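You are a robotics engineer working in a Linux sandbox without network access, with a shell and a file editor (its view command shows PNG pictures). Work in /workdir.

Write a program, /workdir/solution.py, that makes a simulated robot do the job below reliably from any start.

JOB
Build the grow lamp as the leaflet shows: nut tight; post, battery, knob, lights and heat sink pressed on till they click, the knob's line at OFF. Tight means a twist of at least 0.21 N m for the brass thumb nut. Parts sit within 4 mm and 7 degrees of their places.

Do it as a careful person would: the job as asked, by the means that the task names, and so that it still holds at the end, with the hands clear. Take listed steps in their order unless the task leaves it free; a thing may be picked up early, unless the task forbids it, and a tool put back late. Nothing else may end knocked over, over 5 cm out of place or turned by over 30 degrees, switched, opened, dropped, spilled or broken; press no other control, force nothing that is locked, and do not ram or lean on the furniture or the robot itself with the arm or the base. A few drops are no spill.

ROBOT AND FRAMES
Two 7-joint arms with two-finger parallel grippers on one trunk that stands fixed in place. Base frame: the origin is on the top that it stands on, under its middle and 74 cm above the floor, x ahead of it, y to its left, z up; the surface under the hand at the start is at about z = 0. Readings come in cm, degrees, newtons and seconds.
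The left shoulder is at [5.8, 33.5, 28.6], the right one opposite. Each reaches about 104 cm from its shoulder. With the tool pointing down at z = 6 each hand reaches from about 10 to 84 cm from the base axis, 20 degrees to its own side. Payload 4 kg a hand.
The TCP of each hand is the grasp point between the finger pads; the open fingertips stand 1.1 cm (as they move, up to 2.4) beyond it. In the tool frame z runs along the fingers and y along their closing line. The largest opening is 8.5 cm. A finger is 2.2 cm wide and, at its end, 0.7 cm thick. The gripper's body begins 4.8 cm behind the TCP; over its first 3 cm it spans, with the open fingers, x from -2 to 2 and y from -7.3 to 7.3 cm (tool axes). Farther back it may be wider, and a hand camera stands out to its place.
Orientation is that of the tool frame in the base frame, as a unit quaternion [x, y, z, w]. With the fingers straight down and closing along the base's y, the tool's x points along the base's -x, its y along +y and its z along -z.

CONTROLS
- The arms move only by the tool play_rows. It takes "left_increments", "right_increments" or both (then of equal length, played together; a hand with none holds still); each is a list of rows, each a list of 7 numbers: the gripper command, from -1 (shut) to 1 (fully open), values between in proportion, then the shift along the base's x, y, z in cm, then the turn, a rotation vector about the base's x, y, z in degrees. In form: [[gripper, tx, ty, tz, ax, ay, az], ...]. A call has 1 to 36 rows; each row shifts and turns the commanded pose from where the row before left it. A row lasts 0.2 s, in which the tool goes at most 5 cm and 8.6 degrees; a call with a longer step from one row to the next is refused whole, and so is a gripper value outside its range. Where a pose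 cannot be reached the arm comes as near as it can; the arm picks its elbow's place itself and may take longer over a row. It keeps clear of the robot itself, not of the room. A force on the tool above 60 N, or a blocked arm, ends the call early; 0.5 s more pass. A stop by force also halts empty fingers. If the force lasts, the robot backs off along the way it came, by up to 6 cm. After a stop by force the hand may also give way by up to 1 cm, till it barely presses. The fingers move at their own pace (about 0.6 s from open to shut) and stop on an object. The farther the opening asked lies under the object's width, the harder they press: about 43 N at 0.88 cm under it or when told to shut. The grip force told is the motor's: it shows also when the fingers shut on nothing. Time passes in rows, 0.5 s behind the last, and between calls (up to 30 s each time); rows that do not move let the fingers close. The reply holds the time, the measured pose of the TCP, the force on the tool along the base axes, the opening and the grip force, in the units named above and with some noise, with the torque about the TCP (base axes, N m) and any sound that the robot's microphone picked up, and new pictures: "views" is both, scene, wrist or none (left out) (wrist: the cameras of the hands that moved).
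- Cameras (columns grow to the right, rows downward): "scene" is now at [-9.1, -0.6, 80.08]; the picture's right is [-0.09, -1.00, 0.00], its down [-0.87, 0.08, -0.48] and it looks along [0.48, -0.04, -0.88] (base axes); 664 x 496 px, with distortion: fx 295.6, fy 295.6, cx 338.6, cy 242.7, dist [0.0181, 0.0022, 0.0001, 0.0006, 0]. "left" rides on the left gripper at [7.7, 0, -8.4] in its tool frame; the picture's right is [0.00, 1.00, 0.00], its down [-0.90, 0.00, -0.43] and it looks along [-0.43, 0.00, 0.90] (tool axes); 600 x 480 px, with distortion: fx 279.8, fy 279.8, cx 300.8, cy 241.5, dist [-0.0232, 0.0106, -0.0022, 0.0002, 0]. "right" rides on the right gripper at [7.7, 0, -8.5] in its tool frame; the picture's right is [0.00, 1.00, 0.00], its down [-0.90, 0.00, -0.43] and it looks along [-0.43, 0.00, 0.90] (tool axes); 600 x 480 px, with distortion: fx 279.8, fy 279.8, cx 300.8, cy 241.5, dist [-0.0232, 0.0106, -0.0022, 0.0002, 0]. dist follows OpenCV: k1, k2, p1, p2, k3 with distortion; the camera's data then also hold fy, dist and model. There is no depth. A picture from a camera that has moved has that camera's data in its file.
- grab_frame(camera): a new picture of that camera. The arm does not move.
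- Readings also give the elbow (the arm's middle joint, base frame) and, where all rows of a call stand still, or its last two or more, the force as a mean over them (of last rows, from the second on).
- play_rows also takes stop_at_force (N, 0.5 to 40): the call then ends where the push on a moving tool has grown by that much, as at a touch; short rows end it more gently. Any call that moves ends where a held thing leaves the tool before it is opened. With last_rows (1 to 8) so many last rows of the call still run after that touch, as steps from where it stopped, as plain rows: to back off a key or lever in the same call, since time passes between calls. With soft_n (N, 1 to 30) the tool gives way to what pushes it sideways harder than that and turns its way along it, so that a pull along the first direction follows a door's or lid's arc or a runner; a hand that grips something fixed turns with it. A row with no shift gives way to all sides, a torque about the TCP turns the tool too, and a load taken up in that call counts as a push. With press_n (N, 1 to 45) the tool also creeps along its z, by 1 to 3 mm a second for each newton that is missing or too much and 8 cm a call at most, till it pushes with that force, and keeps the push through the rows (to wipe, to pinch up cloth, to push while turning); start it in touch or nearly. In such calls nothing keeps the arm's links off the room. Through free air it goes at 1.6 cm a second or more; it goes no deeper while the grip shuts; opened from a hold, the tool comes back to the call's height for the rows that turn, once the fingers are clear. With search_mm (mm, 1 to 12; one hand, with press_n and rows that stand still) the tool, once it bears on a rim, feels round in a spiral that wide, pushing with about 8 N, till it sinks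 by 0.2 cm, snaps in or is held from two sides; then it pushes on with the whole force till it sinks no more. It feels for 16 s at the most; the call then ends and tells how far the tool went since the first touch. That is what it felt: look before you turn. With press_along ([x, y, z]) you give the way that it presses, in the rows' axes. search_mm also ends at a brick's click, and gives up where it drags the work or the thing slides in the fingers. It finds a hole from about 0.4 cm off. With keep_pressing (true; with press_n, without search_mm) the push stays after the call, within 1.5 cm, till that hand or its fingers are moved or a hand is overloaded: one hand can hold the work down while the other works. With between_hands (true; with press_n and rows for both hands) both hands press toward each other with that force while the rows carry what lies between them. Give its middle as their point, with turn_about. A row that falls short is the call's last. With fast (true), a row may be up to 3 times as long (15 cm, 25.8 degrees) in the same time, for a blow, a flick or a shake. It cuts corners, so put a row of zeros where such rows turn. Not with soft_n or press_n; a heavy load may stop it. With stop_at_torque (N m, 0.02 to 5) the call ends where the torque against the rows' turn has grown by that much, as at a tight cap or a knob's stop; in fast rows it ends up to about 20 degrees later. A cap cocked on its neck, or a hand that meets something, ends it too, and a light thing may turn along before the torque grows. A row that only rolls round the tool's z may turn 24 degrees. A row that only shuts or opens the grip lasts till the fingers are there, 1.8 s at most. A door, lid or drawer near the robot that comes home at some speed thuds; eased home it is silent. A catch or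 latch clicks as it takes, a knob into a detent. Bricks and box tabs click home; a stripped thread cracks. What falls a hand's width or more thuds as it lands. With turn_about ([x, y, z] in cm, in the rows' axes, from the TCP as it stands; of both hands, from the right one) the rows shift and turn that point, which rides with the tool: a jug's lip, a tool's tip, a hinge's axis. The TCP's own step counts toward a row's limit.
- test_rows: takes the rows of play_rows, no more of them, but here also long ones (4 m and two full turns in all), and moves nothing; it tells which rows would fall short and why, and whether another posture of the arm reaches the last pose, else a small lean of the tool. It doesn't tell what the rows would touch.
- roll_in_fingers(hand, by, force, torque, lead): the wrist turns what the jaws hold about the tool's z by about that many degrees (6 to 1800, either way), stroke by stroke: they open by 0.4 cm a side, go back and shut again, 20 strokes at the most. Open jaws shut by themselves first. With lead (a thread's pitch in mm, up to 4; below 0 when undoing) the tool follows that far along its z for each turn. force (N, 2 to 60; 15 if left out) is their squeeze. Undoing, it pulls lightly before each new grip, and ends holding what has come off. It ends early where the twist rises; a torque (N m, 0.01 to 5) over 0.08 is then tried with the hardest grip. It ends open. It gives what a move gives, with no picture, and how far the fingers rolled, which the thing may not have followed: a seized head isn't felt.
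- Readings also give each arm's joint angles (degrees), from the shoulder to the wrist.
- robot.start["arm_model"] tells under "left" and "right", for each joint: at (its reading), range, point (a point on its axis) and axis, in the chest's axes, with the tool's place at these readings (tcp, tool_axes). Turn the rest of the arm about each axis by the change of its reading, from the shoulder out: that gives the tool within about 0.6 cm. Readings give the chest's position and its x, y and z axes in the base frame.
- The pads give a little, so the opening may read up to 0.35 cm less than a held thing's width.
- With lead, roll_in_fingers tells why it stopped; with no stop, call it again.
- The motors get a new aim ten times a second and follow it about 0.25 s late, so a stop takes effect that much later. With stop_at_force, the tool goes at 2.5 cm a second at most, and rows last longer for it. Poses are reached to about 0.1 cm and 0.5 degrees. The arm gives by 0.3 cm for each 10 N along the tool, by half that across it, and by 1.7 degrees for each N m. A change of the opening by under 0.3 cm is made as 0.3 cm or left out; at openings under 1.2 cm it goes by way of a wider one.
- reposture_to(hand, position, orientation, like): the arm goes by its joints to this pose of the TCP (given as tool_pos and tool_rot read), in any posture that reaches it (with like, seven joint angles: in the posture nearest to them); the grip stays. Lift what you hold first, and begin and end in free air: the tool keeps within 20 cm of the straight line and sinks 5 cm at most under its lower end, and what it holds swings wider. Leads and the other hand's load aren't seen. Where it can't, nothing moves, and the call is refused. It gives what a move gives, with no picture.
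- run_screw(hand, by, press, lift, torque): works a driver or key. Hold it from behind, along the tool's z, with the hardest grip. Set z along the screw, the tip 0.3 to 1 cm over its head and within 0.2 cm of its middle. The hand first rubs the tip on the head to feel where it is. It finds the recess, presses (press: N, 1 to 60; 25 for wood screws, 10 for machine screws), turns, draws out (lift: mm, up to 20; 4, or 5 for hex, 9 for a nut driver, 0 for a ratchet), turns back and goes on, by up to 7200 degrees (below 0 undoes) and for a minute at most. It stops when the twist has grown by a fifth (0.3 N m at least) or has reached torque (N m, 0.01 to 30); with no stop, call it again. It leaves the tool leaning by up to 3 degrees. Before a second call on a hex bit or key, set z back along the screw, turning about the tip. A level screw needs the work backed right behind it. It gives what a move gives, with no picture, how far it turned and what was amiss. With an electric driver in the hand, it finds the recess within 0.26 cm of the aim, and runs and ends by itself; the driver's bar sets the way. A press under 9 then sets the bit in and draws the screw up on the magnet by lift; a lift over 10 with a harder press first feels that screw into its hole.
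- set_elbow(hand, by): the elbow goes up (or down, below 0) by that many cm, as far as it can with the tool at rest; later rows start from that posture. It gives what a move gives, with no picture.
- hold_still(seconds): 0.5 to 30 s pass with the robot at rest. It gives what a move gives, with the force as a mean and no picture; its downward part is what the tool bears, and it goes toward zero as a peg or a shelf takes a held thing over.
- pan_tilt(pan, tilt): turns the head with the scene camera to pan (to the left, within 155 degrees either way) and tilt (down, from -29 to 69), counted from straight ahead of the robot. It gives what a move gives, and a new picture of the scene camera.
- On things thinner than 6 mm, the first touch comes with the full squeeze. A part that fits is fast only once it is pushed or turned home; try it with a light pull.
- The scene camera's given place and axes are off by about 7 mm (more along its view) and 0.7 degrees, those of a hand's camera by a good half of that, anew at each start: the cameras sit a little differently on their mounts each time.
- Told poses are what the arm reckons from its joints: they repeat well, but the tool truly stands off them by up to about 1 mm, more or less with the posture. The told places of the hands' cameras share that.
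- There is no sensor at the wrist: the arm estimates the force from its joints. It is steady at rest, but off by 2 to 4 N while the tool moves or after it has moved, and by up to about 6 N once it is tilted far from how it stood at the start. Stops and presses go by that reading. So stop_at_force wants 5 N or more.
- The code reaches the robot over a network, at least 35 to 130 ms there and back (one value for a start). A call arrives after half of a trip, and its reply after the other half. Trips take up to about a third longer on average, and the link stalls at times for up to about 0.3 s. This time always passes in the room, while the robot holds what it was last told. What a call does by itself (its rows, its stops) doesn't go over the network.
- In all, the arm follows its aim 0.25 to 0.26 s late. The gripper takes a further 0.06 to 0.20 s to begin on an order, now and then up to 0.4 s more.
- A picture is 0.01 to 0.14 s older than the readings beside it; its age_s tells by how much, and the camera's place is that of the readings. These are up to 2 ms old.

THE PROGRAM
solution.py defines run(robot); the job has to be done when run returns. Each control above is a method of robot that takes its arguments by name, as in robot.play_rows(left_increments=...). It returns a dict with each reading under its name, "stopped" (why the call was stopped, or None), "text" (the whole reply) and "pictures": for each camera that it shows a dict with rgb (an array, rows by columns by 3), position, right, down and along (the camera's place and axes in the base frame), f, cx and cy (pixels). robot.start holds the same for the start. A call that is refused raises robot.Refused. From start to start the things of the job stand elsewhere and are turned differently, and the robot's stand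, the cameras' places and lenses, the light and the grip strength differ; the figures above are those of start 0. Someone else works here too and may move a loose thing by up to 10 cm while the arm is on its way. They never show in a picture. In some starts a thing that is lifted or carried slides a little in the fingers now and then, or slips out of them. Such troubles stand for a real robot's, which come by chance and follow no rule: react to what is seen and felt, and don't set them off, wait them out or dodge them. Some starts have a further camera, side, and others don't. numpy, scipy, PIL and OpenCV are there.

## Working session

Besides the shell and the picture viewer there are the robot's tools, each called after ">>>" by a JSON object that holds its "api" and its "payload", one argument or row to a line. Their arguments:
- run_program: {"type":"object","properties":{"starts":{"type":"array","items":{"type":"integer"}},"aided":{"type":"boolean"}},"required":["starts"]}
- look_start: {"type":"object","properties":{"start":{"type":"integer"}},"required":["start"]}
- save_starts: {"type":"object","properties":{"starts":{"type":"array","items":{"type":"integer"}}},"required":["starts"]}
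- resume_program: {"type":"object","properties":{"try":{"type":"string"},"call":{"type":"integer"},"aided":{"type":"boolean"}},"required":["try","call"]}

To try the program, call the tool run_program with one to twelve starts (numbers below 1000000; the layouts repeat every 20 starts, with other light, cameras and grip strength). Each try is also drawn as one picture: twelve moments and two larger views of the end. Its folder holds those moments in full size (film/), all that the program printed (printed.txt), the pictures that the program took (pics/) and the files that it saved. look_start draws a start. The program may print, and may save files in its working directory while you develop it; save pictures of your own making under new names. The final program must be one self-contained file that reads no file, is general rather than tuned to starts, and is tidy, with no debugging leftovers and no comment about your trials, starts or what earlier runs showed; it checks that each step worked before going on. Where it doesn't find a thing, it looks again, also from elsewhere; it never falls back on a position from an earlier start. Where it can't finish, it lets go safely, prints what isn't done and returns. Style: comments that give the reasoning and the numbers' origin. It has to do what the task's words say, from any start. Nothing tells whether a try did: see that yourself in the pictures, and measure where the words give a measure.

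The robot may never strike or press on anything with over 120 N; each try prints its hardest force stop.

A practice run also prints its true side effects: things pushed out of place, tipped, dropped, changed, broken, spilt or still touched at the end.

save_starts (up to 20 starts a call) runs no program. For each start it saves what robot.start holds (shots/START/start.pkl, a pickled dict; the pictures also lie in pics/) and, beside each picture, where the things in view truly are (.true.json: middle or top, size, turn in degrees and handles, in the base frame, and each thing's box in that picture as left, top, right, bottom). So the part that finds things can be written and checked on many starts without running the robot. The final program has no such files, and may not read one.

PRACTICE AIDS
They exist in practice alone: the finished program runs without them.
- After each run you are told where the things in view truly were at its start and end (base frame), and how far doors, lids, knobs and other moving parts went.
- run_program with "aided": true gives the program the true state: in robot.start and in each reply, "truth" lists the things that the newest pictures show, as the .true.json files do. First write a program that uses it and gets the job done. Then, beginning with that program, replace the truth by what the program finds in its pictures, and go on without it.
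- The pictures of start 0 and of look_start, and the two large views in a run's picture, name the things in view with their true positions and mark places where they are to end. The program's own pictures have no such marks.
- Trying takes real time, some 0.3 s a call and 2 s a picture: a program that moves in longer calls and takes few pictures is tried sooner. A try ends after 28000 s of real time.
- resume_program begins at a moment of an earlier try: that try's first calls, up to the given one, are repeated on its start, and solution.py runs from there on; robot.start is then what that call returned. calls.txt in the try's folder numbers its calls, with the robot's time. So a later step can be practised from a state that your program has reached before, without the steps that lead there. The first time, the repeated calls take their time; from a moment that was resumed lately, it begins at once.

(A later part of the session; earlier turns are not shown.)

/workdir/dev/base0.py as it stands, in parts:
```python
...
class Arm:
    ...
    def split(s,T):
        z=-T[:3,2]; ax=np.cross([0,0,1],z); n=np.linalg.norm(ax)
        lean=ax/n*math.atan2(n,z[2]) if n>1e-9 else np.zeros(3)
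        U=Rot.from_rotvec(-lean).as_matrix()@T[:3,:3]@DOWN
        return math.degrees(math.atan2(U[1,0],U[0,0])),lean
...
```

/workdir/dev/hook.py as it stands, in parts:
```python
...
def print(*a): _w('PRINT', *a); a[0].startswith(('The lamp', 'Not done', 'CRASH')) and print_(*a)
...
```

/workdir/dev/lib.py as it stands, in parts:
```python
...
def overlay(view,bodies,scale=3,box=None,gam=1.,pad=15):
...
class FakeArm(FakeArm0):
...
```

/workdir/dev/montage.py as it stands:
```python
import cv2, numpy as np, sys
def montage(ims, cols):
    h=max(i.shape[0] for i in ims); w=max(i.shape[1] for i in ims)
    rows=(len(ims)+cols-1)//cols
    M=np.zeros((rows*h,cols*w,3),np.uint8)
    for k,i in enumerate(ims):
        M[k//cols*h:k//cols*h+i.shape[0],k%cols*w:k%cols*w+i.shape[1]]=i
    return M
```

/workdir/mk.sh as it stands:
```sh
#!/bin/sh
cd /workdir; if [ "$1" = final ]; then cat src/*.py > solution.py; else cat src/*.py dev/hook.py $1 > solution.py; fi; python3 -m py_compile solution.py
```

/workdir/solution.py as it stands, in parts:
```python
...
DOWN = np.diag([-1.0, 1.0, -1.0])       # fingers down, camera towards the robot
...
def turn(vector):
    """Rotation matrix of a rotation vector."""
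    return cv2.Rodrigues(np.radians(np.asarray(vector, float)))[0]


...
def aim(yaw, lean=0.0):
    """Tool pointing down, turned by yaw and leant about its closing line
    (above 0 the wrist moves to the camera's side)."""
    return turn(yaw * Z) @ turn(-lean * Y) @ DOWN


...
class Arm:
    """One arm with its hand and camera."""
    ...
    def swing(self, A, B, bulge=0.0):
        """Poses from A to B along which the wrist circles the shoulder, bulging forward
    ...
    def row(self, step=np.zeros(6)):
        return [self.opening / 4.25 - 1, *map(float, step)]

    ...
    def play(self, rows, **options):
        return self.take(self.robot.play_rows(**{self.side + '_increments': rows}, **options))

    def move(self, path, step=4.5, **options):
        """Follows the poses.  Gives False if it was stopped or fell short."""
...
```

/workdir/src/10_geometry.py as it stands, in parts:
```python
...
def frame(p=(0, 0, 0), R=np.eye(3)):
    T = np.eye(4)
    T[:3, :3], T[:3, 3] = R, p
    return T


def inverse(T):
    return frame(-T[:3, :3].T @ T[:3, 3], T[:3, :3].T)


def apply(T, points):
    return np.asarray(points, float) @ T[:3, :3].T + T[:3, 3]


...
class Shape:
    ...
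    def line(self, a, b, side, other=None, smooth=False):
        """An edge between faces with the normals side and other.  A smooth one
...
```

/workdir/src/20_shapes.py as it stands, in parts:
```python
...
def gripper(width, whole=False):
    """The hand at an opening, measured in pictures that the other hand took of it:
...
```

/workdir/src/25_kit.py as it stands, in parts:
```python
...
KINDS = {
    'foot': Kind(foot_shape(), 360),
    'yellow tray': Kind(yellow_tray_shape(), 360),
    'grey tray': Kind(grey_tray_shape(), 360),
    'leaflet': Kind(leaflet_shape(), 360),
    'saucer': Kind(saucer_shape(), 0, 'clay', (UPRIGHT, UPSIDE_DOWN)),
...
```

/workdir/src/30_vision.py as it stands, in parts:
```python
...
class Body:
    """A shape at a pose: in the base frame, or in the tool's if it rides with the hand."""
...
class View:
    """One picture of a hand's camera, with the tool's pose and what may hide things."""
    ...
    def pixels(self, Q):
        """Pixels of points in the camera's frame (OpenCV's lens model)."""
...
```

```bash
cd /workdir && cat > dev/x.py <<'E'
exec(open('/workdir/dev/lib.py').read())
L=pickle.load(open('/workdir/runs/015_start10/log.pkl','rb'))
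for i in (69,70,71,72,76,77,78):
    m,k,r=L[i]
    s='left' if 'left_increments' in k else 'right'
    T=frame(r[s+'_tool_pos'],Rotation.from_quat(r[s+'_tool_rot']).as_matrix())
    print(i,s,T[:3,3],'z',T[:3,2],'x',T[:3,0],r[s+'_contact_force'],r[s+'_elbow'],np.array(k[s+'_increments'])[:,1:4].round(2).tolist())
    for t in r.get('truth') or []:
        if 'post' in t['name']: print('   ',t)
print(L[77][2]['text'])
E
python3 dev/x.py; ls runs/015_start10 runs/015_start10/film; grep -n "strike\|hardest\|side eff" -r runs/015_start10/printed.txt | head
```

```text
69 right [32.56 10.53  7.41] z [ 0.17 -0.   -0.98] x [-0.98  0.03 -0.17] [-0.6, 1.7, -0.8] [21.8, -10.6, 60.5] [[0.0, 0.0, 0.0]]
    {'name': 'square lamp post', 'centre': [37.0, 11.5, 8.7], 'size': [2.7, 2.7, 16.6], 'yaw': -90.0, 'tilt': 0, 'foot_top_z': [0.4, 17.0]}
70 right [33.29 10.61  5.7 ] z [ 0.18 -0.   -0.98] x [-0.98  0.04 -0.18] [-0.6, 1.2, -0.8] [22.4, -9.69, 59.49] [[0.32, -0.05, 0.08], [0.17, -0.01, -0.99], [0.17, -0.01, -0.99], [0.17, -0.01, -0.99], [0.17, -0.01, -0.99]]
    {'name': 'square lamp post', 'centre': [37.2, 11.5, 8.7], 'size': [2.7, 2.7, 16.6], 'yaw': -90.0, 'tilt': 2, 'foot_top_z': [0.4, 17.1]}
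71 right [33.13 10.46  5.82] z [ 0.18 -0.   -0.98] x [-0.98  0.04 -0.18] [0.5, 0.2, -2.2] [22.29, -9.79, 59.6] [[-0.04, 0.0, 0.2]]
    {'name': 'square lamp post', 'centre': [37.2, 11.5, 8.7], 'size': [2.7, 2.7, 16.6], 'yaw': -90.0, 'tilt': 1, 'foot_top_z': [0.4, 17.1]}
72 right [33.15 10.47  5.82] z [ 0.18 -0.   -0.98] x [-0.98  0.04 -0.18] [0.6, 0.3, -2.3] [22.41, -9.81, 59.59] [[0.0, 0.0, 0.0]]
    {'name': 'square lamp post', 'centre': [37.2, 11.5, 8.7], 'size': [2.7, 2.7, 16.6], 'yaw': -90.0, 'tilt': 2, 'foot_top_z': [0.4, 17.1]}
76 left [32.85 10.35  7.86] z [ 0.18 -0.01 -0.98] x [-0.98  0.04 -0.18] [2.0, -0.2, 9.3] [28.0, 28.38, 64.2] [[0.0, 0.0, 0.0]]
    {'name': 'square lamp post', 'centre': [36.9, 11.5, 8.7], 'size': [2.7, 2.7, 16.6], 'yaw': -90.0, 'tilt': 0, 'foot_top_z': [0.4, 17.0]}
77 left [33.17 10.28  8.  ] z [ 0.16 -0.01 -0.99] x [-0.99  0.04 -0.16] [0.4, -0.5, 2.3] [28.5, 29.1, 63.91] [[0.24, 0.02, -0.33], [0.09, -0.01, -0.8], [0.09, -0.01, -0.8], [0.09, -0.01, -0.8], [0.09, -0.01, -0.8], [0.09, -0.01, -0.8]]
    {'name': 'square lamp post', 'centre': [37.0, 11.5, 8.7], 'size': [2.7, 2.7, 16.6], 'yaw': -90.0, 'tilt': 0, 'foot_top_z': [0.4, 17.0]}
78 left [33.03 10.28  8.12] z [ 0.15 -0.01 -0.99] x [-0.99  0.04 -0.15] [0.2, 0.3, -0.2] [28.51, 29.3, 63.99] [[-0.03, 0.0, 0.2]]
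    {'name': 'square lamp post', 'centre': [37.0, 11.5, 8.7], 'size': [2.7, 2.7, 16.6], 'yaw': -90.0, 'tilt': 0, 'foot_top_z': [0.4, 17.0]}
time_s: 242.0
left_tool_pos: [33.17, 10.28, 8.0]
left_tool_rot: [0.019, 0.997, -0.002, 0.079]
left_contact_force: [0.4, -0.5, 2.3]
left_moment: [0.23, -0.02, 0.09]
left_width: 6.84
left_grasp_force: 0.0
left_joint angles: [11.7, 33.5, -45.5, 127.6, 58.3, 35.9, 80.5]
left_elbow: [28.5, 29.1, 63.91]
right_tool_pos: [38.04, -56.97, 27.01]
right_tool_rot: [0.966, 0.259, 0.003, -0.003]
right_contact_force: [0.3, 0.9, -0.8]
right_moment: [0.02, 0.01, 0.08]
right_width: 6.84
right_grasp_force: 0.0
right_joint angles: [-18.2, 15.1, 24.7, 97.0, -7.2, 69.5, 74.7]
right_elbow: [16.49, -37.09, 69.09]
left joints allow a turn about the tool's z of: [110.0, -360.0]
chest position: [0.0, 0.0, 28.56]
chest axes: [[1.0, 0.0, 0.0], [0.0, 1.0, 0.0], [0.0, 0.0, 1.0]]
head pan, tilt: [-14.2, 50.2]
stopped in row 2 (left hand): the force on the tool changed by as much as was asked; the commanded pose now lies on the row's line, as far along as the tool got
runs/015_start10:
calls.txt
film
film.png
log.pkl
log.txt
pics
printed.txt
rec.pkl
solution.py

runs/015_start10/film:
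00_0s.png
01_18s.png
02_38s.png
03_58s.png
04_77s.png
05_131s.png
06_153s.png
07_186s.png
08_234s.png
09_286s.png
10_400s.png
11_521s.png
```

```bash
cd /workdir && python3 -c "
import cv2
a=cv2.imread('runs/015_start10/film/08_234s.png');print(a.shape)
"; ls view | tail -40; ls runs/004_start0/pics
```

```text
(400, 640, 3)
a.png
a.txt
b.png
b.txt
corr.pkl
scenes0.png
scenes10.png
t3_0.txt
t3_10.txt
t3_15.txt
t3_4.txt
000_left.json
000_left.png
000_right.json
000_right.png
000_scene.json
000_scene.png
005_right.json
005_right.png
006_right.json
006_right.png
008_right.json
008_right.png
009_right.json
009_right.png
010_right.json
010_right.png
012_right.json
012_right.png
013_right.json
013_right.png
014_right.json
014_right.png
016_right.json
016_right.png
017_right.json
017_right.png
018_right.json
018_right.png
020_right.json
020_right.png
024_right.json
024_right.png
027_right.json
027_right.png
029_right.json
029_right.png
029_scene.json
029_scene.png
031_right.json
031_right.png
031_scene.json
031_scene.png
033_right.json
033_right.png
033_scene.json
033_scene.png
035_right.json
035_right.png
035_scene.json
035_scene.png
```

View /workdir/runs/015_start10/film/09_286s.png

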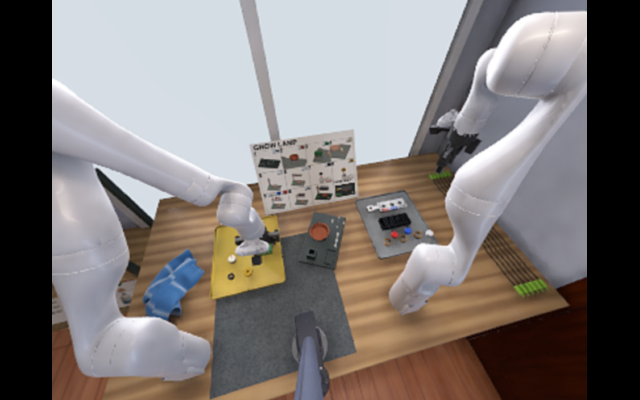

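```bash
cd /workdir && python3 - <<'E'
import cv2,numpy as np
ims=[cv2.imread(f'runs/004_start0/pics/{n:03d}_right.png') for n in (29,31,33,35)]
ims=[(255*(i/255)**0.7).astype(np.uint8) for i in ims]
cv2.imwrite('view/a.png',np.vstack([np.hstack(ims[:2]),np.hstack(ims[2:])]))
E
```

```text
(no output)
```

View /workdir/view/a.png

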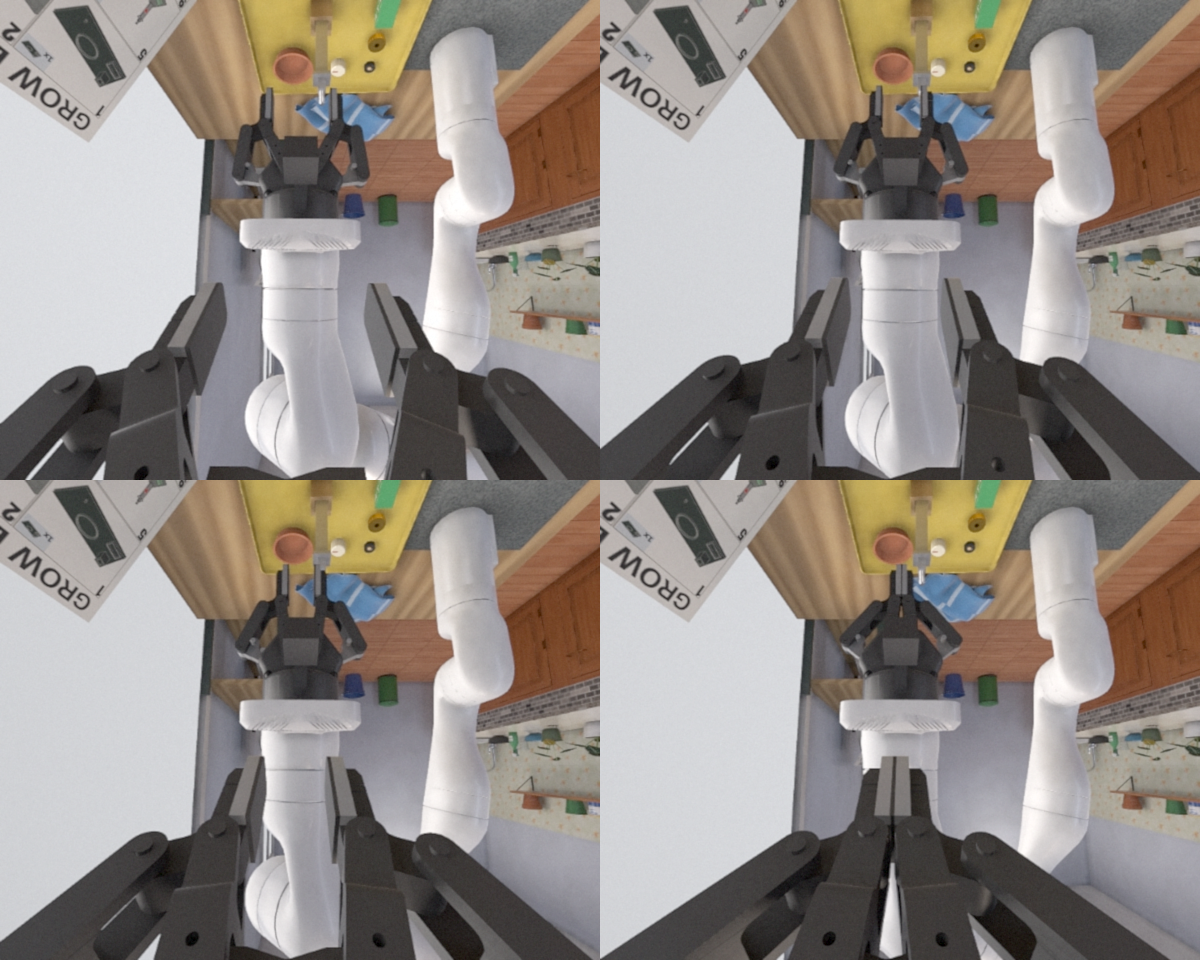

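```bash
cd /workdir && cat > dev/exp2.py <<'E'

def run(robot):
    import pickle
    R_, L_ = Arm(robot, 'right'), Arm(robot, 'left')
    log = []
    # right hand looks sideways (+y) at the left hand
    R = turn(90 * Z) @ turn(-100 * Y) @ DOWN
    R = np.c_[Z * 1.0, np.cross(Y, Z), Y]
    R = turn(15 * X) @ R
    T = frame([40, -8, 20], R)
    print(robot.reposture_to(hand='right', position=T[:3, 3].tolist(), orientation=Rotation.from_matrix(T[:3, :3]).as_quat().tolist())['stopped'])
    for yaw in (0, -45, -90, -135, -180, -270):
        G = frame([42, 12, 22], aim(yaw))
        L_.move(L_.swing(L_.order, G))
        rep = robot.grab_frame(camera='right')
        r2 = L_.play([L_.row()])
        log.append((rep, r2))
    pickle.dump(log, open('log.pkl', 'wb'))
E
cat src/10* src/20* src/25* src/30* src/50* dev/exp2.py > solution.py && python3 -m py_compile solution.py
```

```text
(no output)
```

>>> {"api": "run_program", "payload": {
  "starts": [0],
  "aided": true
}}

```text
start 0: the program crashed; ended at 0 s after 1 calls; force stops 0; side effects: none; picture: runs/016_start0/film.png
truly, at the start (base frame, cm): lamp foot middle [28.2, -2.4, 2.3], turned -117.0 degrees; clay saucer middle [37.0, 31.5, 1.4], turned -90.0 degrees; white lamp head middle [37.5, -30.9, 1.4], turned -90.0 degrees; black spacer middle [22.0, 33.0, 0.8], turned -90.0 degrees; green battery middle [22.0, 20.0, 1.8], turned -90.0 degrees; timer knob middle [28.2, 32.5, 1.3], turned -90.0 degrees; square lamp post middle [32.0, 21.5, 8.7], turned -90.0 degrees; brass thumb nut middle [22.0, 27.0, 1.1], turned -90.0 degrees; red plug-in light middle [21.5, -24.5, 1.5], turned -90.0 degrees; blue plug-in light middle [21.5, -31.0, 1.5], turned -90.0 degrees; white plug-in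 light middle [18.6, -36.9, 1.5], turned -101.0 degrees; black heat sink middle [27.5, -28.8, 1.6], turned -82.0 degrees; grow lamp leaflet middle [55.5, -2.0, 13.3], turned -90.0 degrees; yellow lamp tray middle [30.0, 27.0, 1.7], turned -90.0 degrees; grey lamp tray middle [30.0, -31.0, 0.7], turned -90.0 degrees
truly, at the end (base frame, cm): lamp foot middle [28.2, -2.4, 2.3], turned -117.0 degrees; clay saucer middle [37.0, 31.5, 1.4], turned -90.0 degrees; white lamp head middle [37.5, -30.9, 1.4], turned -90.0 degrees; black spacer middle [22.0, 33.0, 0.8], turned -90.0 degrees; green battery middle [22.0, 20.0, 1.8], turned -90.0 degrees; timer knob middle [28.2, 32.5, 1.3], turned -90.0 degrees; square lamp post middle [32.0, 21.5, 8.7], turned -90.0 degrees; brass thumb nut middle [22.0, 27.0, 1.1], turned -90.0 degrees; red plug-in light middle [21.5, -24.5, 1.5], turned -90.0 degrees; blue plug-in light middle [21.5, -31.0, 1.5], turned -90.0 degrees; white plug-in light middle [18.6, -36.9, 1.5], turned -101.0 degrees; black heat sink middle [27.5, -28.8, 1.6], turned -82.0 degrees; grow lamp leaflet middle [55.5, -2.0, 13.3], turned -90.0 degrees; yellow lamp tray middle [30.0, 27.0, 1.7], turned -90.0 degrees; grey lamp tray middle [30.0, -31.0, 0.7], turned -90.0 degrees
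Traceback (most recent call last):
  File "solution.py", line 947, in run
    print(robot.reposture_to(hand='right', position=T[:3, 3].tolist(), orientation=Rotation.from_matrix(T[:3, :3]).as_quat().tolist())['stopped'])
          ~~~~~~~~~~~~~~~~~~^^^^^^^^^^^^^^^^^^^^^^^^^^^^^^^^^^^^^^^^^^^^^^^^^^^^^^^^^^^^^^^^^^^^^^^^^^^^^^^^^^^^^^^^^^^^^^^^^^^^^^^^^^
Refused: it found no way there; nothing moved
```

```bash
cd /workdir && python3 - <<'E'
import json,numpy as np
p=json.load(open('runs/004_start0/pics/029_right.json'));print({k:p[k] for k in ('position','right','down','along')})
import pickle
L=pickle.load(open('runs/004_start0/log.pkl','rb'))
r=L[-1]; r=r if isinstance(r,dict) else r[-1]
print(r['text'])
E
tail -30 runs/004_start0/calls.txt | cut -c1-150
```

```text
{'position': [35.03, -12.9, 44.12], 'right': [-1.0, 0.0026, 0.0005], 'down': [0.0008, 0.166, 0.9861], 'along': [0.0024, 0.9861, -0.166]}
time_s: 60.9
left_tool_pos: [34.93, 15.0, 24.98]
left_tool_rot: [-0.706, 0.708, 0.002, 0.001]
left_contact_force: [-0.6, -0.6, -1.9]
left_mean force: [-0.62, -0.67, -2.01]
left_moment: [-0.07, -0.07, -0.13]
left_width: 0.0
left_grasp_force: 31.5
left_joint angles: [1.5, 11.3, -35.7, 107.6, 7.5, 63.7, 50.1]
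left_elbow: [13.89, 33.51, 69.88]
right_tool_pos: [35.03, -1.51, 45.47]
right_tool_rot: [-0.627, 0.628, 0.326, 0.327]
right_contact_force: [-1.0, 1.4, -0.8]
right_mean force: [-0.99, 1.37, -0.76]
right_moment: [-0.26, -0.03, -0.22]
right_width: 0.0
right_grasp_force: 31.2
right_joint angles: [2.8, -1.0, -8.7, 104.8, -57.3, 72.8, -85.1]
right_elbow: [5.2, -33.61, 70.7]
right joints allow a turn about the tool's z of: [90.0, -260.0]
chest position: [-0.01, 0.01, 28.59]
chest axes: [[1.0, 0.0, 0.0], [0.0, 1.0, 0.0], [0.0, 0.0, 1.0]]
head pan, tilt: [-4.9, 61.2]
9 17.8 s play_rows
10 20.6 s play_rows
11 22.9 s play_rows
12 23.8 s play_rows
13 26.5 s play_rows
14 30.6 s play_rows
15 31.6 s play_rows
16 36.5 s play_rows
17 40.8 s play_rows
18 48.4 s play_rows
19 51.3 s play_rows
20 52.1 s play_rows
21 53.0 s play_rows
22 54.2 s play_rows
23 55.2 s play_rows
24 56.3 s play_rows
25 57.5 s play_rows
26 58.6 s play_rows
27 59.8 s play_rows
28 60.9 s play_rows
29 66.3 s play_rows
30 67.0 s play_rows
31 67.8 s play_rows
32 68.5 s play_rows
33 69.3 s play_rows
34 70.0 s play_rows
35 70.8 s play_rows
36 71.5 s play_rows
37 72.2 s play_rows
38 73.0 s play_rows
```

```bash
cd /workdir && cat > dev/exp2.py <<'E'

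def run(robot):
    import pickle
    R_, L_ = Arm(robot, 'right'), Arm(robot, 'left')
    log = []
    L_.move(L_.swing(L_.order, frame([35, 20, 36], aim(0))))
    T = frame([35, -1.5, 45], Rotation.from_quat([-0.627, 0.628, 0.326, 0.327]).as_matrix())
    R_.move(R_.swing(R_.order, T))
    for yaw in (0, -45, -90, -180, -225, -270):
        G = frame([35, 17, 30], aim(yaw))
        L_.move(L_.swing(L_.order, G))
        rep = robot.grab_frame(camera='right')
        r2 = L_.play([L_.row()])
        log.append((rep, r2))
    pickle.dump(log, open('log.pkl', 'wb'))
E
cat src/10* src/20* src/25* src/30* src/50* dev/exp2.py > solution.py && python3 -m py_compile solution.py
```

```text
(no output)
```

>>> {"api": "run_program", "payload": {
  "starts": [0],
  "aided": true
}}

```text
start 0: the program ran to its end; ended at 37 s after 22 calls; force stops 0; side effects: none; picture: runs/017_start0/film.png
truly, at the start (base frame, cm): lamp foot middle [28.2, -2.4, 2.3], turned -117.0 degrees; clay saucer middle [37.0, 31.5, 1.4], turned -90.0 degrees; white lamp head middle [37.5, -30.9, 1.4], turned -90.0 degrees; black spacer middle [22.0, 33.0, 0.8], turned -90.0 degrees; green battery middle [22.0, 20.0, 1.8], turned -90.0 degrees; timer knob middle [28.2, 32.5, 1.3], turned -90.0 degrees; square lamp post middle [32.0, 21.5, 8.7], turned -90.0 degrees; brass thumb nut middle [22.0, 27.0, 1.1], turned -90.0 degrees; red plug-in light middle [21.5, -24.5, 1.5], turned -90.0 degrees; blue plug-in light middle [21.5, -31.0, 1.5], turned -90.0 degrees; white plug-in light middle [18.6, -36.9, 1.5], turned -101.0 degrees; black heat sink middle [27.5, -28.8, 1.6], turned -82.0 degrees; grow lamp leaflet middle [55.5, -2.0, 13.3], turned -90.0 degrees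; yellow lamp tray middle [30.0, 27.0, 1.7], turned -90.0 degrees; grey lamp tray middle [30.0, -31.0, 0.7], turned -90.0 degrees
truly, at the end (base frame, cm): lamp foot middle [28.2, -2.4, 2.3], turned -117.0 degrees; clay saucer middle [37.0, 31.5, 1.4], turned -90.0 degrees; white lamp head middle [37.5, -30.9, 1.4], turned -90.0 degrees; black spacer middle [22.0, 33.0, 0.8], turned -90.0 degrees; green battery middle [22.0, 20.0, 1.8], turned -90.0 degrees; timer knob middle [28.2, 32.5, 1.3], turned -90.0 degrees; square lamp post middle [32.0, 21.5, 8.7], turned -90.0 degrees; brass thumb nut middle [22.0, 27.0, 1.1], turned -90.0 degrees; red plug-in light middle [21.5, -24.5, 1.5], turned -90.0 degrees; blue plug-in light middle [21.5, -31.0, 1.5], turned -90.0 degrees; white plug-in light middle [18.6, -36.9, 1.5], turned -101.0 degrees; black heat sink middle [27.5, -28.8, 1.6], turned -82.0 degrees; yellow lamp tray middle [30.0, 27.0, 1.7], turned -90.0 degrees; grow lamp leaflet middle [55.5, -2.0, 13.3], turned -90.0 degrees
```

```bash
cd /workdir && ./mk.sh && cat > dev/x.py <<'E'
exec(open('/workdir/dev/lib.py').read())
L=pickle.load(open('/workdir/runs/017_start0/log.pkl','rb'))
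ims=[]
arm=FakeArm('right',np.array([.305,-.06,.70,.02,-.24,-.14]))
for rep,r in L:
    v=View(arm,{'pictures':rep['pictures'],'right_width':8.5})
    T=frame(r['left_tool_pos'],Rotation.from_quat(r['left_tool_rot']).as_matrix())
    im=(255*(v.lens['rgb'][...,::-1]/255)**.7).astype(np.uint8); im=cv2.resize(im,None,fx=2,fy=2,interpolation=cv2.INTER_CUBIC)
    for lo,hi in gripper(8.5,True).hull[-5:]:
        a,b=[(v.pixels(apply(inverse(v.camera)@T,p))*2+.5).astype(np.int32) for p in (lo,hi)]
        cv2.polylines(im,[a,b],True,(255,0,255),1)
        if len(a)==4:
            for p,q in zip(a,b): cv2.line(im,tuple(p),tuple(q),(255,0,255),1)
    ims.append(im[130:730,380:820][::-1,::-1])
cv2.imwrite('view/a.png',np.vstack([np.hstack(ims[:3]),np.hstack(ims[3:])]))
E
python3 dev/x.py
```

```text
(no output)
```

View /workdir/view/a.png

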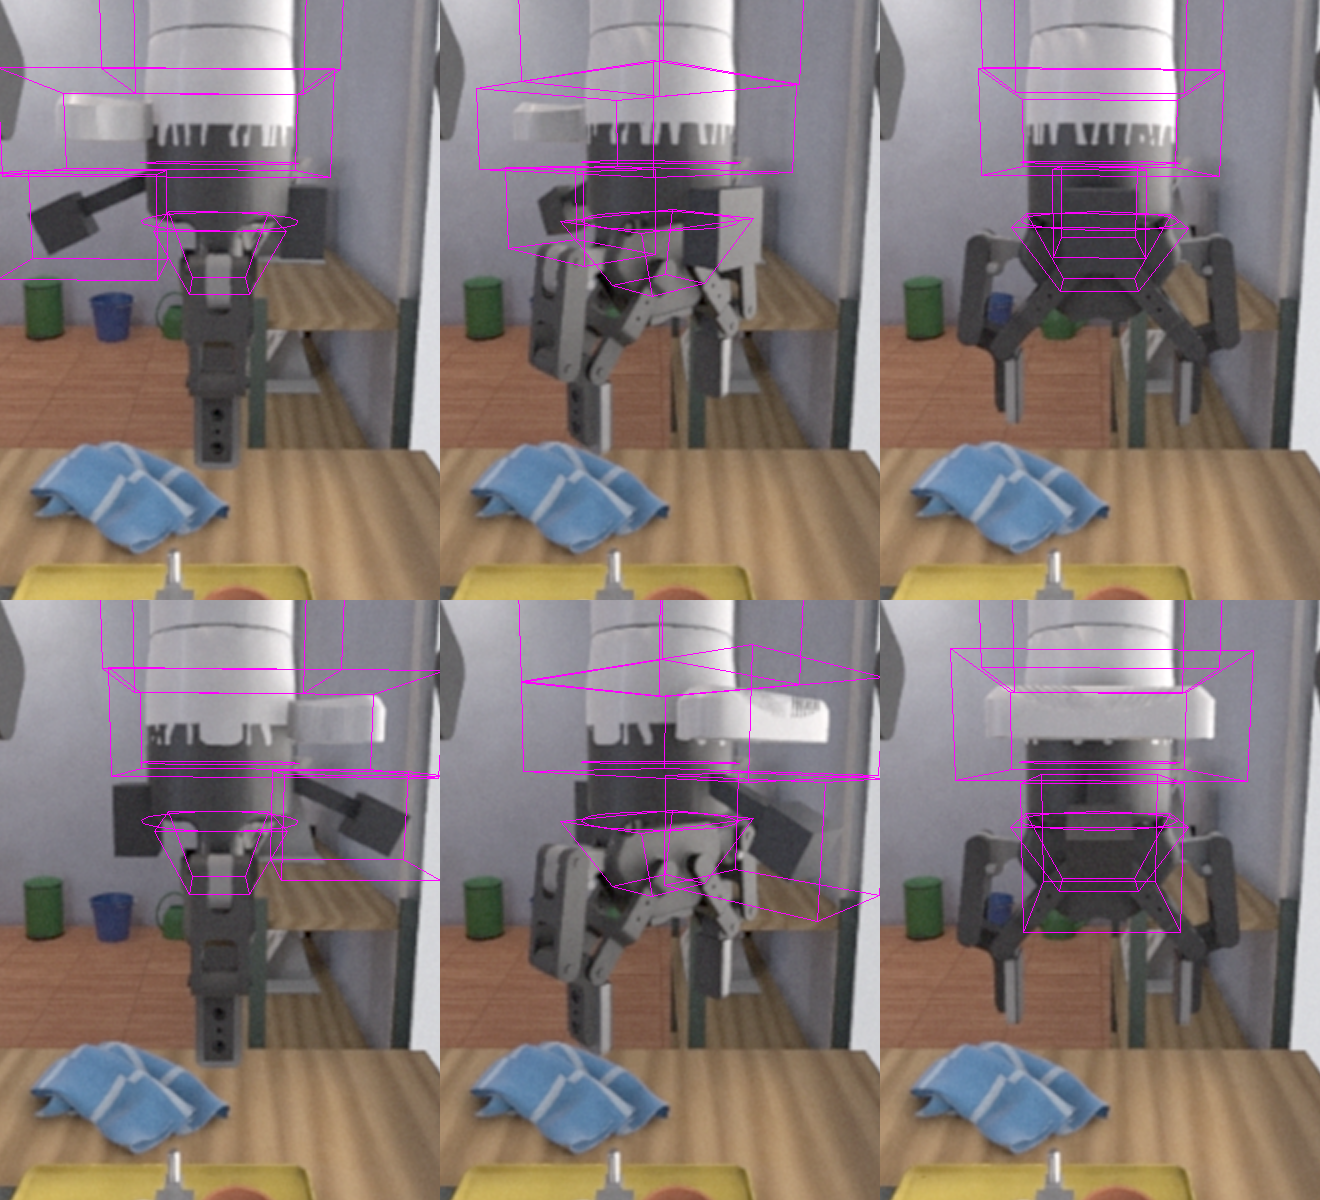

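```bash
cd /workdir; grep -c "left the tool" runs/01[345]*/log.txt; grep -h "left the tool\|thud" runs/01[345]*/log.txt | cut -c1-250; cat > dev/x.py <<'E'
exec(open('/workdir/dev/lib.py').read())
for d in sorted(glob.glob('/workdir/runs/01[45]*/log.pkl')):
    try: L=pickle.load(open(d,'rb'))
    except Exception as e: print(d,e); continue
    last={}
    out=[]
    for i,(m,k,r) in enumerate(L[1:],1):
        s=k.get('hand') or ('left' if 'left_increments' in k else 'right')
        if r[s+'_grasp_force']<15 or r[s+'_width']<0.5 or k.get('press_n'): last.pop(s,None); continue
        T=frame(r[s+'_tool_pos'],Rotation.from_quat(r[s+'_tool_rot']).as_matrix())
        for t in r.get('truth') or []:
            q=apply(inverse(T),t['centre'])
            if abs(q[1])<0.4 and np.linalg.norm(q)<10 and 'foot' not in t['name'] and 'tray' not in t['name'] and r.get('pictures'):
                if s in last and t['name'] in last[s] and np.linalg.norm(q-last[s][t['name']][0])>0.25 and np.linalg.norm(q-last[s][t['name']][0])<3: out.append(f"{i} {t['name'][:12]} {q-last[s][t['name']][0]} t{last[s][t['name']][1]}->{t['tilt']}")
                last.setdefault(s,{})[t['name']]=(q,t['tilt'])
    print(d.split('/')[-2],out[:8])
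E
python3 dev/x.py
```

```text
runs/013_start0/log.txt:0
runs/014_start1/log.txt:0
runs/014_start2/log.txt:0
runs/014_start3/log.txt:0
runs/014_start4/log.txt:0
runs/014_start5/log.txt:0
runs/014_start6/log.txt:0
runs/015_start1/log.txt:1
runs/015_start10/log.txt:0
runs/015_start11/log.txt:0
runs/015_start15/log.txt:0
runs/015_start3/log.txt:0
runs/015_start4/log.txt:1
runs/015_start6/log.txt:0
runs/015_start7/log.txt:0
runs/015_start8/log.txt:0
runs/015_start9/log.txt:0
[286 625]     play r {'press_n': 12, 'search_mm': 3} the right tool went since the first touch: [0.46, -0.29, -0.06] | stopped in row 7 (right hand): the held thing left the tool; the commanded pose is now the measured one [39.78, -2.18, 21.11] F [-0
[184 445]     play r {} stopped in row 9 (right hand): the held thing left the tool; the commanded pose is now the measured one [15.08, 19.27, 9.04] F [-0.1, -0.3, -1.8] w 0.0
015_start1 ['257 brass thumb  [ 0.   -0.03  0.34] t0->0', '261 black spacer [ 0.06  0.09 -0.4 ] t3->3', '272 black spacer [ 0.11 -0.09 -0.51] t3->3', '283 black spacer [ 0.11 -0.05 -0.49] t3->3']
015_start10 []
015_start11 ['204 black spacer [ 0.08  0.06 -0.49] t3->3']
015_start15 []
015_start3 []
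015_start4 ['116 square lamp  [0.14 0.02 0.61] t0->0', '230 black spacer [0.17 0.08 1.24] t3->3', '254 black spacer [0.26 0.32 0.97] t3->3', '285 black spacer [0.03 0.01 1.26] t3->3', '310 black spacer [ 0.08 -0.13  1.21] t3->3', '335 black spacer [0.14 0.18 1.12] t3->3', '362 black spacer [0.11 0.11 1.3 ] t3->3', '389 black spacer [-0.06 -0.02  1.3 ] t3->3']
015_start6 []
015_start7 []
015_start8 ['134 square lamp  [-0.19  0.01  0.24] t0->0', '159 white lamp h [-0.03 -0.12  0.61] t0->5', '204 white lamp h [-0.13 -0.03  0.39] t3->3', '206 white lamp h [ 0.17 -0.03 -0.27] t3->3', '226 black spacer [-0.12 -0.22  0.52] t3->3', '266 blue plug-in [0.   0.13 0.26] t0->0']
015_start9 ['172 black spacer [ 0.15  0.08 -0.41] t2->2']
```

```bash
cd /workdir && grep -n "DONE blue" runs/015_start11/log.txt; awk '/DONE blue/{f=1} f' runs/015_start11/log.txt | sed -E "s/ +/ /g; s/^\[([0-9]+) [0-9]+\]/\1/; s/play //; s/, / /g; s/follow //" | cut -c1-170 | head -60
```

```text
218:[275 768] DONE blue light T[26.0, -8.8, 15.2] y-94 t0 cpu 75 mb 397
275 DONE blue light T[26.0 -8.8 15.2] y-94 t0 cpu 75 mb 397
275 == PLAN white light right direct cost 1.5 slant 10 open 4.4
278 white light 1 ok [ 23.87 -48.52 1.09] y-0.3 t0.0 s0.83 T[23.8 -48.5 1.1] y124 t0
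280 white light 1 ok [ 23.88 -48.52 1.1 ] y0.4 t0.0 s0.59 T[23.8 -48.5 1.1] y124 t0
280 white light 2 ok [ 23.88 -48.53 1.1 ] y0.9 t0.0 s0.71 T[23.8 -48.5 1.1] y124 t0
284 held [ 23.79 -48.52 2.1 ] y0.9 t0.2 s0.40 tool [0.08 0.03 2.47] T[23.8 -48.5 2.1] y124 t0
286 held [ 24.15 -13.31 18.51] y97.8 t24.7 s0.56 tool [0.38 0.03 2.08] T[23.8 -13.4 18.2] y-140 t0
286 head 1 ok [28.41 -7.97 14.76] y-159.0 t0.3 s0.68 T[28.4 -7.9 14.7] y-159 t0
288 held [ 22.49 -10.19 17.1 ] y96.8 t0.4 s0.54 tool [0.39 0.03 2.06] T[22.3 -10.2 16.6] y-138 t25
288 head 2 ok [28.38 -7.97 14.76] y-159.0 t0.5 s0.77 T[28.4 -7.9 14.7] y-159 t0
288 lined [ 21.56 -10.55 17.03]
290 r {'press_n': 8} [21.57 -10.54 18.04] F [-0.2 -2.3 8.7] w 2.6
291 r {'press_n': 12 'search_mm': 3} the right tool went since the first touch: [0.1 0.03 0.04] | stopped in row 7 (right hand): it sank and bears again or is held from t
292 r {'press_n': 10} [21.66 -10.5 18.06] F [-1.8 -3.6 9.9] w 2.6
295 held [21.3 -6.99 18.16] y96.6 t0.3 s0.50 tool [0.42 0.03 2.06] T[20.9 -7.1 17.7] y-141 t10
295 head 1 ok [28.35 -8.03 14.73] y-159.2 t0.2 s0.80 T[28.3 -8.0 14.7] y-159 t0
297 held [ 22.46 -10.3 17.15] y96.6 t0.3 s0.51 tool [0.42 0.03 2.06] T[22.1 -10.4 16.7] y-141 t10
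297 head 2 ok [28.33 -8.02 14.76] y-159.2 t0.1 s0.83 T[28.3 -8.0 14.7] y-159 t0
297 lined [ 21.48 -10.59 17.07]
299 r {'press_n': 8} [21.55 -10.54 18.23] F [2.4 -0.5 7.7] w 2.55
300 r {'press_n': 12 'search_mm': 3} the right tool went since the first touch: [-0.04 -0.66 -0.12] [21.51 -11.2 18.11] F [-9.4 -4.9 8.1] w 2.55
301 r {'press_n': 10} [21.51 -11.19 18.09] F [-10.4 -5.7 10.6] w 2.55
304 held [20.91 -7.04 18.11] y96.1 t9.5 s0.61 tool [0.22 0.03 1.97] T[20.8 -7.1 17.6] y-142 t9
304 head 1 FAIL [28.23 -8.1 14.76] y-161.8 t0.0 s0.18 T[28.2 -8.6 14.7] y-158 t0
304 !! SETBACK in line_up the head is not where it was
304 PRINT white light: the head is not where it was
306 held [20.08 5.02 3.06] y95.9 t0.5 s0.63 tool [0.21 0.02 1.97] T[20.0 5.0 2.5] y-141 t18
307 r {} stopped in row 3 (right hand): the force on the tool changed by as much as was asked; the commanded pose now lies on the row's line as far along as the tool got 
307 MOVE ENDED [19.05 4.66 3.2 ] [19.06 4.69 3.44] [111.3 40.5 32.1 129.2 25.1 5.5 -90.7]
308 r {} stopped in row 3 (right hand): the force on the tool changed by as much as was asked; the commanded pose now lies on the row's line as far along as the tool got 
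308 MOVE ENDED [19.05 4.66 2.5 ] [19.07 4.67 3.44] [111.3 40.5 32.1 129.2 25. 5.6 -90.5]
310 == PLAN white light right direct cost 1.0 slant 0 open 4.4
312 white light 1 ok [20.28 5.2 1.14] y96.1 t0.0 s0.89 T[20.3 5.2 1.1] y-143 t0
314 white light 1 ok [20.3 5.17 1.11] y95.7 t0.0 s0.70 T[20.3 5.2 1.1] y-143 t0
314 white light 2 ok [20.28 5.19 1.14] y95.2 t0.0 s0.80 T[20.3 5.2 1.1] y-143 t0
318 held [20.35 5.23 2.14] y95.2 t0.1 s0.44 tool [-0.03 0.03 2.51] T[20.4 5.2 2.1] y-144 t0
320 held [21.25 -7.04 18.11] y4.9 t0.1 s0.51 tool [0.01 0.06 2.52] T[21.1 -7.0 18.0] y123 t0
320 head 1 FAIL [28.21 -7.96 14.91] y-160.4 t0.1 s0.14 T[28.2 -8.6 14.7] y-158 t0
320 !! SETBACK in line_up the head is not where it was
320 PRINT white light: the head is not where it was
322 held [19.99 4.95 3.05] y4.9 t0.1 s0.62 tool [0. 0.03 2.54] T[19.9 5.0 3.0] y123 t0
324 r {} stopped in row 4 (right hand): the force on the tool changed by as much as was asked; the commanded pose now lies on the row's line as far along as the tool got 
324 MOVE ENDED [19.98 5.02 3.34] [19.98 5.04 3.74] [ 63.6 37.5 -8.7 113.8 11.3 29.5 -59.6]
326 == PLAN white light right direct cost 1.0 slant 0 open 4.4
328 white light 1 ok [19.97 4.97 1.13] y4.9 t0.0 s0.91 T[19.9 5.0 1.1] y123 t0
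330 white light 1 ok [19.94 4.95 1.07] y4.6 t0.0 s0.79 T[19.9 5.0 1.1] y123 t0
330 white light 2 ok [19.95 4.95 1.08] y4.3 t0.0 s0.86 T[19.9 5.0 1.1] y123 t0
333 held [19.96 4.9 2.06] y4.3 t0.1 s0.54 tool [0.05 0.03 2.52] T[20.0 4.9 2.1] y123 t0
335 held [21.13 -7.04 18.1 ] y-40.1 t0.2 s0.54 tool [0.04 0.05 2.52] T[21.1 -7.0 18.1] y78 t0
335 head 1 FAIL [28.29 -7.99 14.94] y-161.4 t0.1 s0.12 T[28.2 -8.6 14.7] y-158 t0
335 !! SETBACK in line_up the head is not where it was
335 PRINT white light: the head is not where it was
337 held [19.96 4.99 3.11] y-40.1 t0.2 s0.66 tool [0.04 0.02 2.52] T[20.0 5.0 3.1] y78 t0
339 r {} stopped in row 4 (right hand): the force on the tool changed by as much as was asked; the commanded pose now lies on the row's line as far along as the tool got 
339 MOVE ENDED [19.94 5. 3.32] [19.97 5. 3.58] [ 63.3 37.6 -9.1 114.2 11.7 28.7 -60.2]
341 == PLAN white light right direct cost 1.0 slant 0 open 4.4
343 white light 1 ok [20.01 4.96 1.11] y-40.1 t0.0 s0.88 T[20.0 5.0 1.1] y78 t0
345 white light 1 ok [20.03 4.91 1.07] y-40.6 t0.0 s0.75 T[20.0 5.0 1.1] y78 t0
345 white light 2 ok [20.01 4.94 1.11] y-40.9 t0.0 s0.80 T[20.0 5.0 1.1] y78 t0
349 held [20.03 4.95 2.05] y-40.9 t0.1 s0.64 tool [0.02 0.02 2.53] T[20.0 5.0 2.1] y78 t0
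```

```bash
cd /workdir && head -50 dev/t6.py; echo ------; cat dev/err.py; echo -----; cat dev/t5.py; cat dev/montage.py
```

```text
from t5 import *
arms,sc=scene_of(0)
for a in arms[:1]:
    for tgt,tw in [(MIDDLE,t) for t in (-125,-45,45,125)]+[(np.array([x,-y*a.sign,0.]),t) for x,y,t in ((31, 24, 50), (28, 33, 0), (31, 45, -40))]:
        c,T=plan_view(a,tgt,tw); print(round(c,2),T[:3,3],round(slant(T)),a.posture(T).round())
------
"""errors of fits against truth, in tool axes"""
from lib import *
import collections
D=collections.defaultdict(list)
for d in sorted(sum((glob.glob(f'/workdir/runs/{a}*/rec.pkl') for a in sys.argv[1:]),[])):
    R=pickle.load(open(d,'rb')); per=collections.defaultdict(list)
    for r in R:
        t=r['truth']
        if not t or t['tilt']>15: continue
        e=r['tool'][:3,:3].T@(r['middle']-np.array(t['centre']))
        tilt=angle_between(r['pose'][:3,2],Z)
        D[r['kind'],r['name']].append(np.r_[e,abs(tilt-t['tilt']),r['score']])
        if r['kind']=='follow' and r['name']!='foot': per[r['side']].append(e)
    print(d.split('/')[-2],*(f"{s[0]} {np.median(v,0)}" for s,v in per.items()))
for k,v in sorted(D.items()):
    v=np.array(v); print(f'{k[0]:6s} {k[1]:11s} {len(v):3d} med',np.median(v[:,:3],0),'p90',np.percentile(np.abs(v[:,:3]),90,0),'tilt %.1f %.1f'%(np.median(v[:,3]),v[:,3].max()),'s %.2f %.2f'%(v[:,4].min(),np.median(v[:,4])))
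-----
from lib import *
import time
class Rb: pass
def scene_of(k):
    r=pickle.load(open(f'shots/{k}/start.pkl','rb')); L=pickle.load(open(sorted(glob.glob(f'/workdir/runs/01[12]_start{k}/log.pkl'))[-1],'rb')); truth={}
    for x in L: truth.update({t['name']:t for t in x['truth']})
    rb=Rb(); rb.start=L[0]; arms=[Arm(rb,s) for s in ('right','left')]; sc=Scene()
    for n in NAMES:
        T=true_pose(n,truth); t=truth[NAMES[n]]
        if t['tilt']>45: R=turn(t['yaw']*Z)@turn(ON_SIDE); T=frame(np.array(t['centre'])-R@KINDS[n].shape.middle,R)
        sc.put(n,Body(KINDS[n].shape,T))
    return arms,sc
if __name__=='__main__':
  for k in map(int,sys.argv[1:]):
    arms,sc=scene_of(k); out=[]; t0=time.time()
    for st in STEPS:
        t=time.time(); seat=sc.seat(st); b=sc.things[st.part]
        p=plan_move(arms,b,st.holds,shifted(seat,(st.proud or 0)*Z),st.period,sc.others(st.part)+[TABLE,TRUNK],(),(0,) if st.part=='nut' else LEANS)
        out.append(f"{st.part[:4]}:{p.arm.side[0]}{slant(b.pose@p.grasp):.0f}/{apply(p.grasp,(0,0,fingertip(p.hold.width)))[2]-p.hold.low:.1f}{'n'*(p.opening<p.hold.width+1)}/{p.cost:.1f}" if p else st.part+':NONE')
        sc.put(st.part,Body(b.shape,seat))
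    print(k,*out,f'{time.time()-t0:.0f}s',flush=True)
import cv2, numpy as np, sys
def montage(ims, cols):
    h=max(i.shape[0] for i in ims); w=max(i.shape[1] for i in ims)
    rows=(len(ims)+cols-1)//cols
    M=np.zeros((rows*h,cols*w,3),np.uint8)
    for k,i in enumerate(ims):
        M[k//cols*h:k//cols*h+i.shape[0],k%cols*w:k%cols*w+i.shape[1]]=i
    return M
```

```bash
cd /workdir && cat >> dev/lib.py <<'E'
class Run:
    """a logged dev run: view(n) for call n, truth(n)"""
    def __init__(s,name):
        s.d=f'/workdir/runs/{name}'; s.L=pickle.load(open(s.d+'/log.pkl','rb')); s.R=pickle.load(open(s.d+'/rec.pkl','rb'))
        fs=[f for f in sorted(glob.glob(s.d+'/pics/*.png')) if '/000_' not in f]
        ns=[n for n,(m,k,r) in enumerate(s.L) if n and r.get('pictures')]
        s.files=dict(zip(ns,fs)); s.arms={}
        for side in ('right','left'):
            a=FakeArm(side); rs=[r for r in s.R if r['side']==side]
            if rs: a.correction=rs[-1]['corr']; a.told_mount=rs[-1]['mount']
            s.arms[side]=a
    def view(s,n):
        r=s.L[n][2]; side=next(iter(r['pictures'])); p=dict(r['pictures'][side]); p['rgb']=cv2.imread(s.files[n])[...,::-1].copy()
        return View(s.arms[side],{**r,'pictures':{side:p}})
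    def truth(s,n):
        t={}
        for m,k,r in s.L[:n+1]: t.update({x['name']:x for x in r.get('truth') or []})
        return t
    def rec(s,n,kind=None): return [r for r in s.R if r['n']==n and kind in (None,r['kind'])]
E
cat > dev/x.py <<'E'
exec(open('/workdir/dev/lib.py').read())
ims=[]
for run,ns in (('015_start11',(284,286,288,318,320)),):
    R=Run(run)
    for n in ns:
        v=R.view(n); r=R.rec(n,'held')[0]; sh=KINDS[r['name']].shape
        b=Body(sh,inverse(v.tool)@r['pose'],True)
        ims.append(overlay(v,[b],380,pad=25))
        ims.append(overlay(v,[Body(sh,frame(np.array(r['truth']['centre'])-sh.middle))],380,pad=25))
cv2.imwrite('view/a.png',montage(ims[0::2]+ims[1::2],5))
E
python3 dev/x.py
```

```text
(no output)
```

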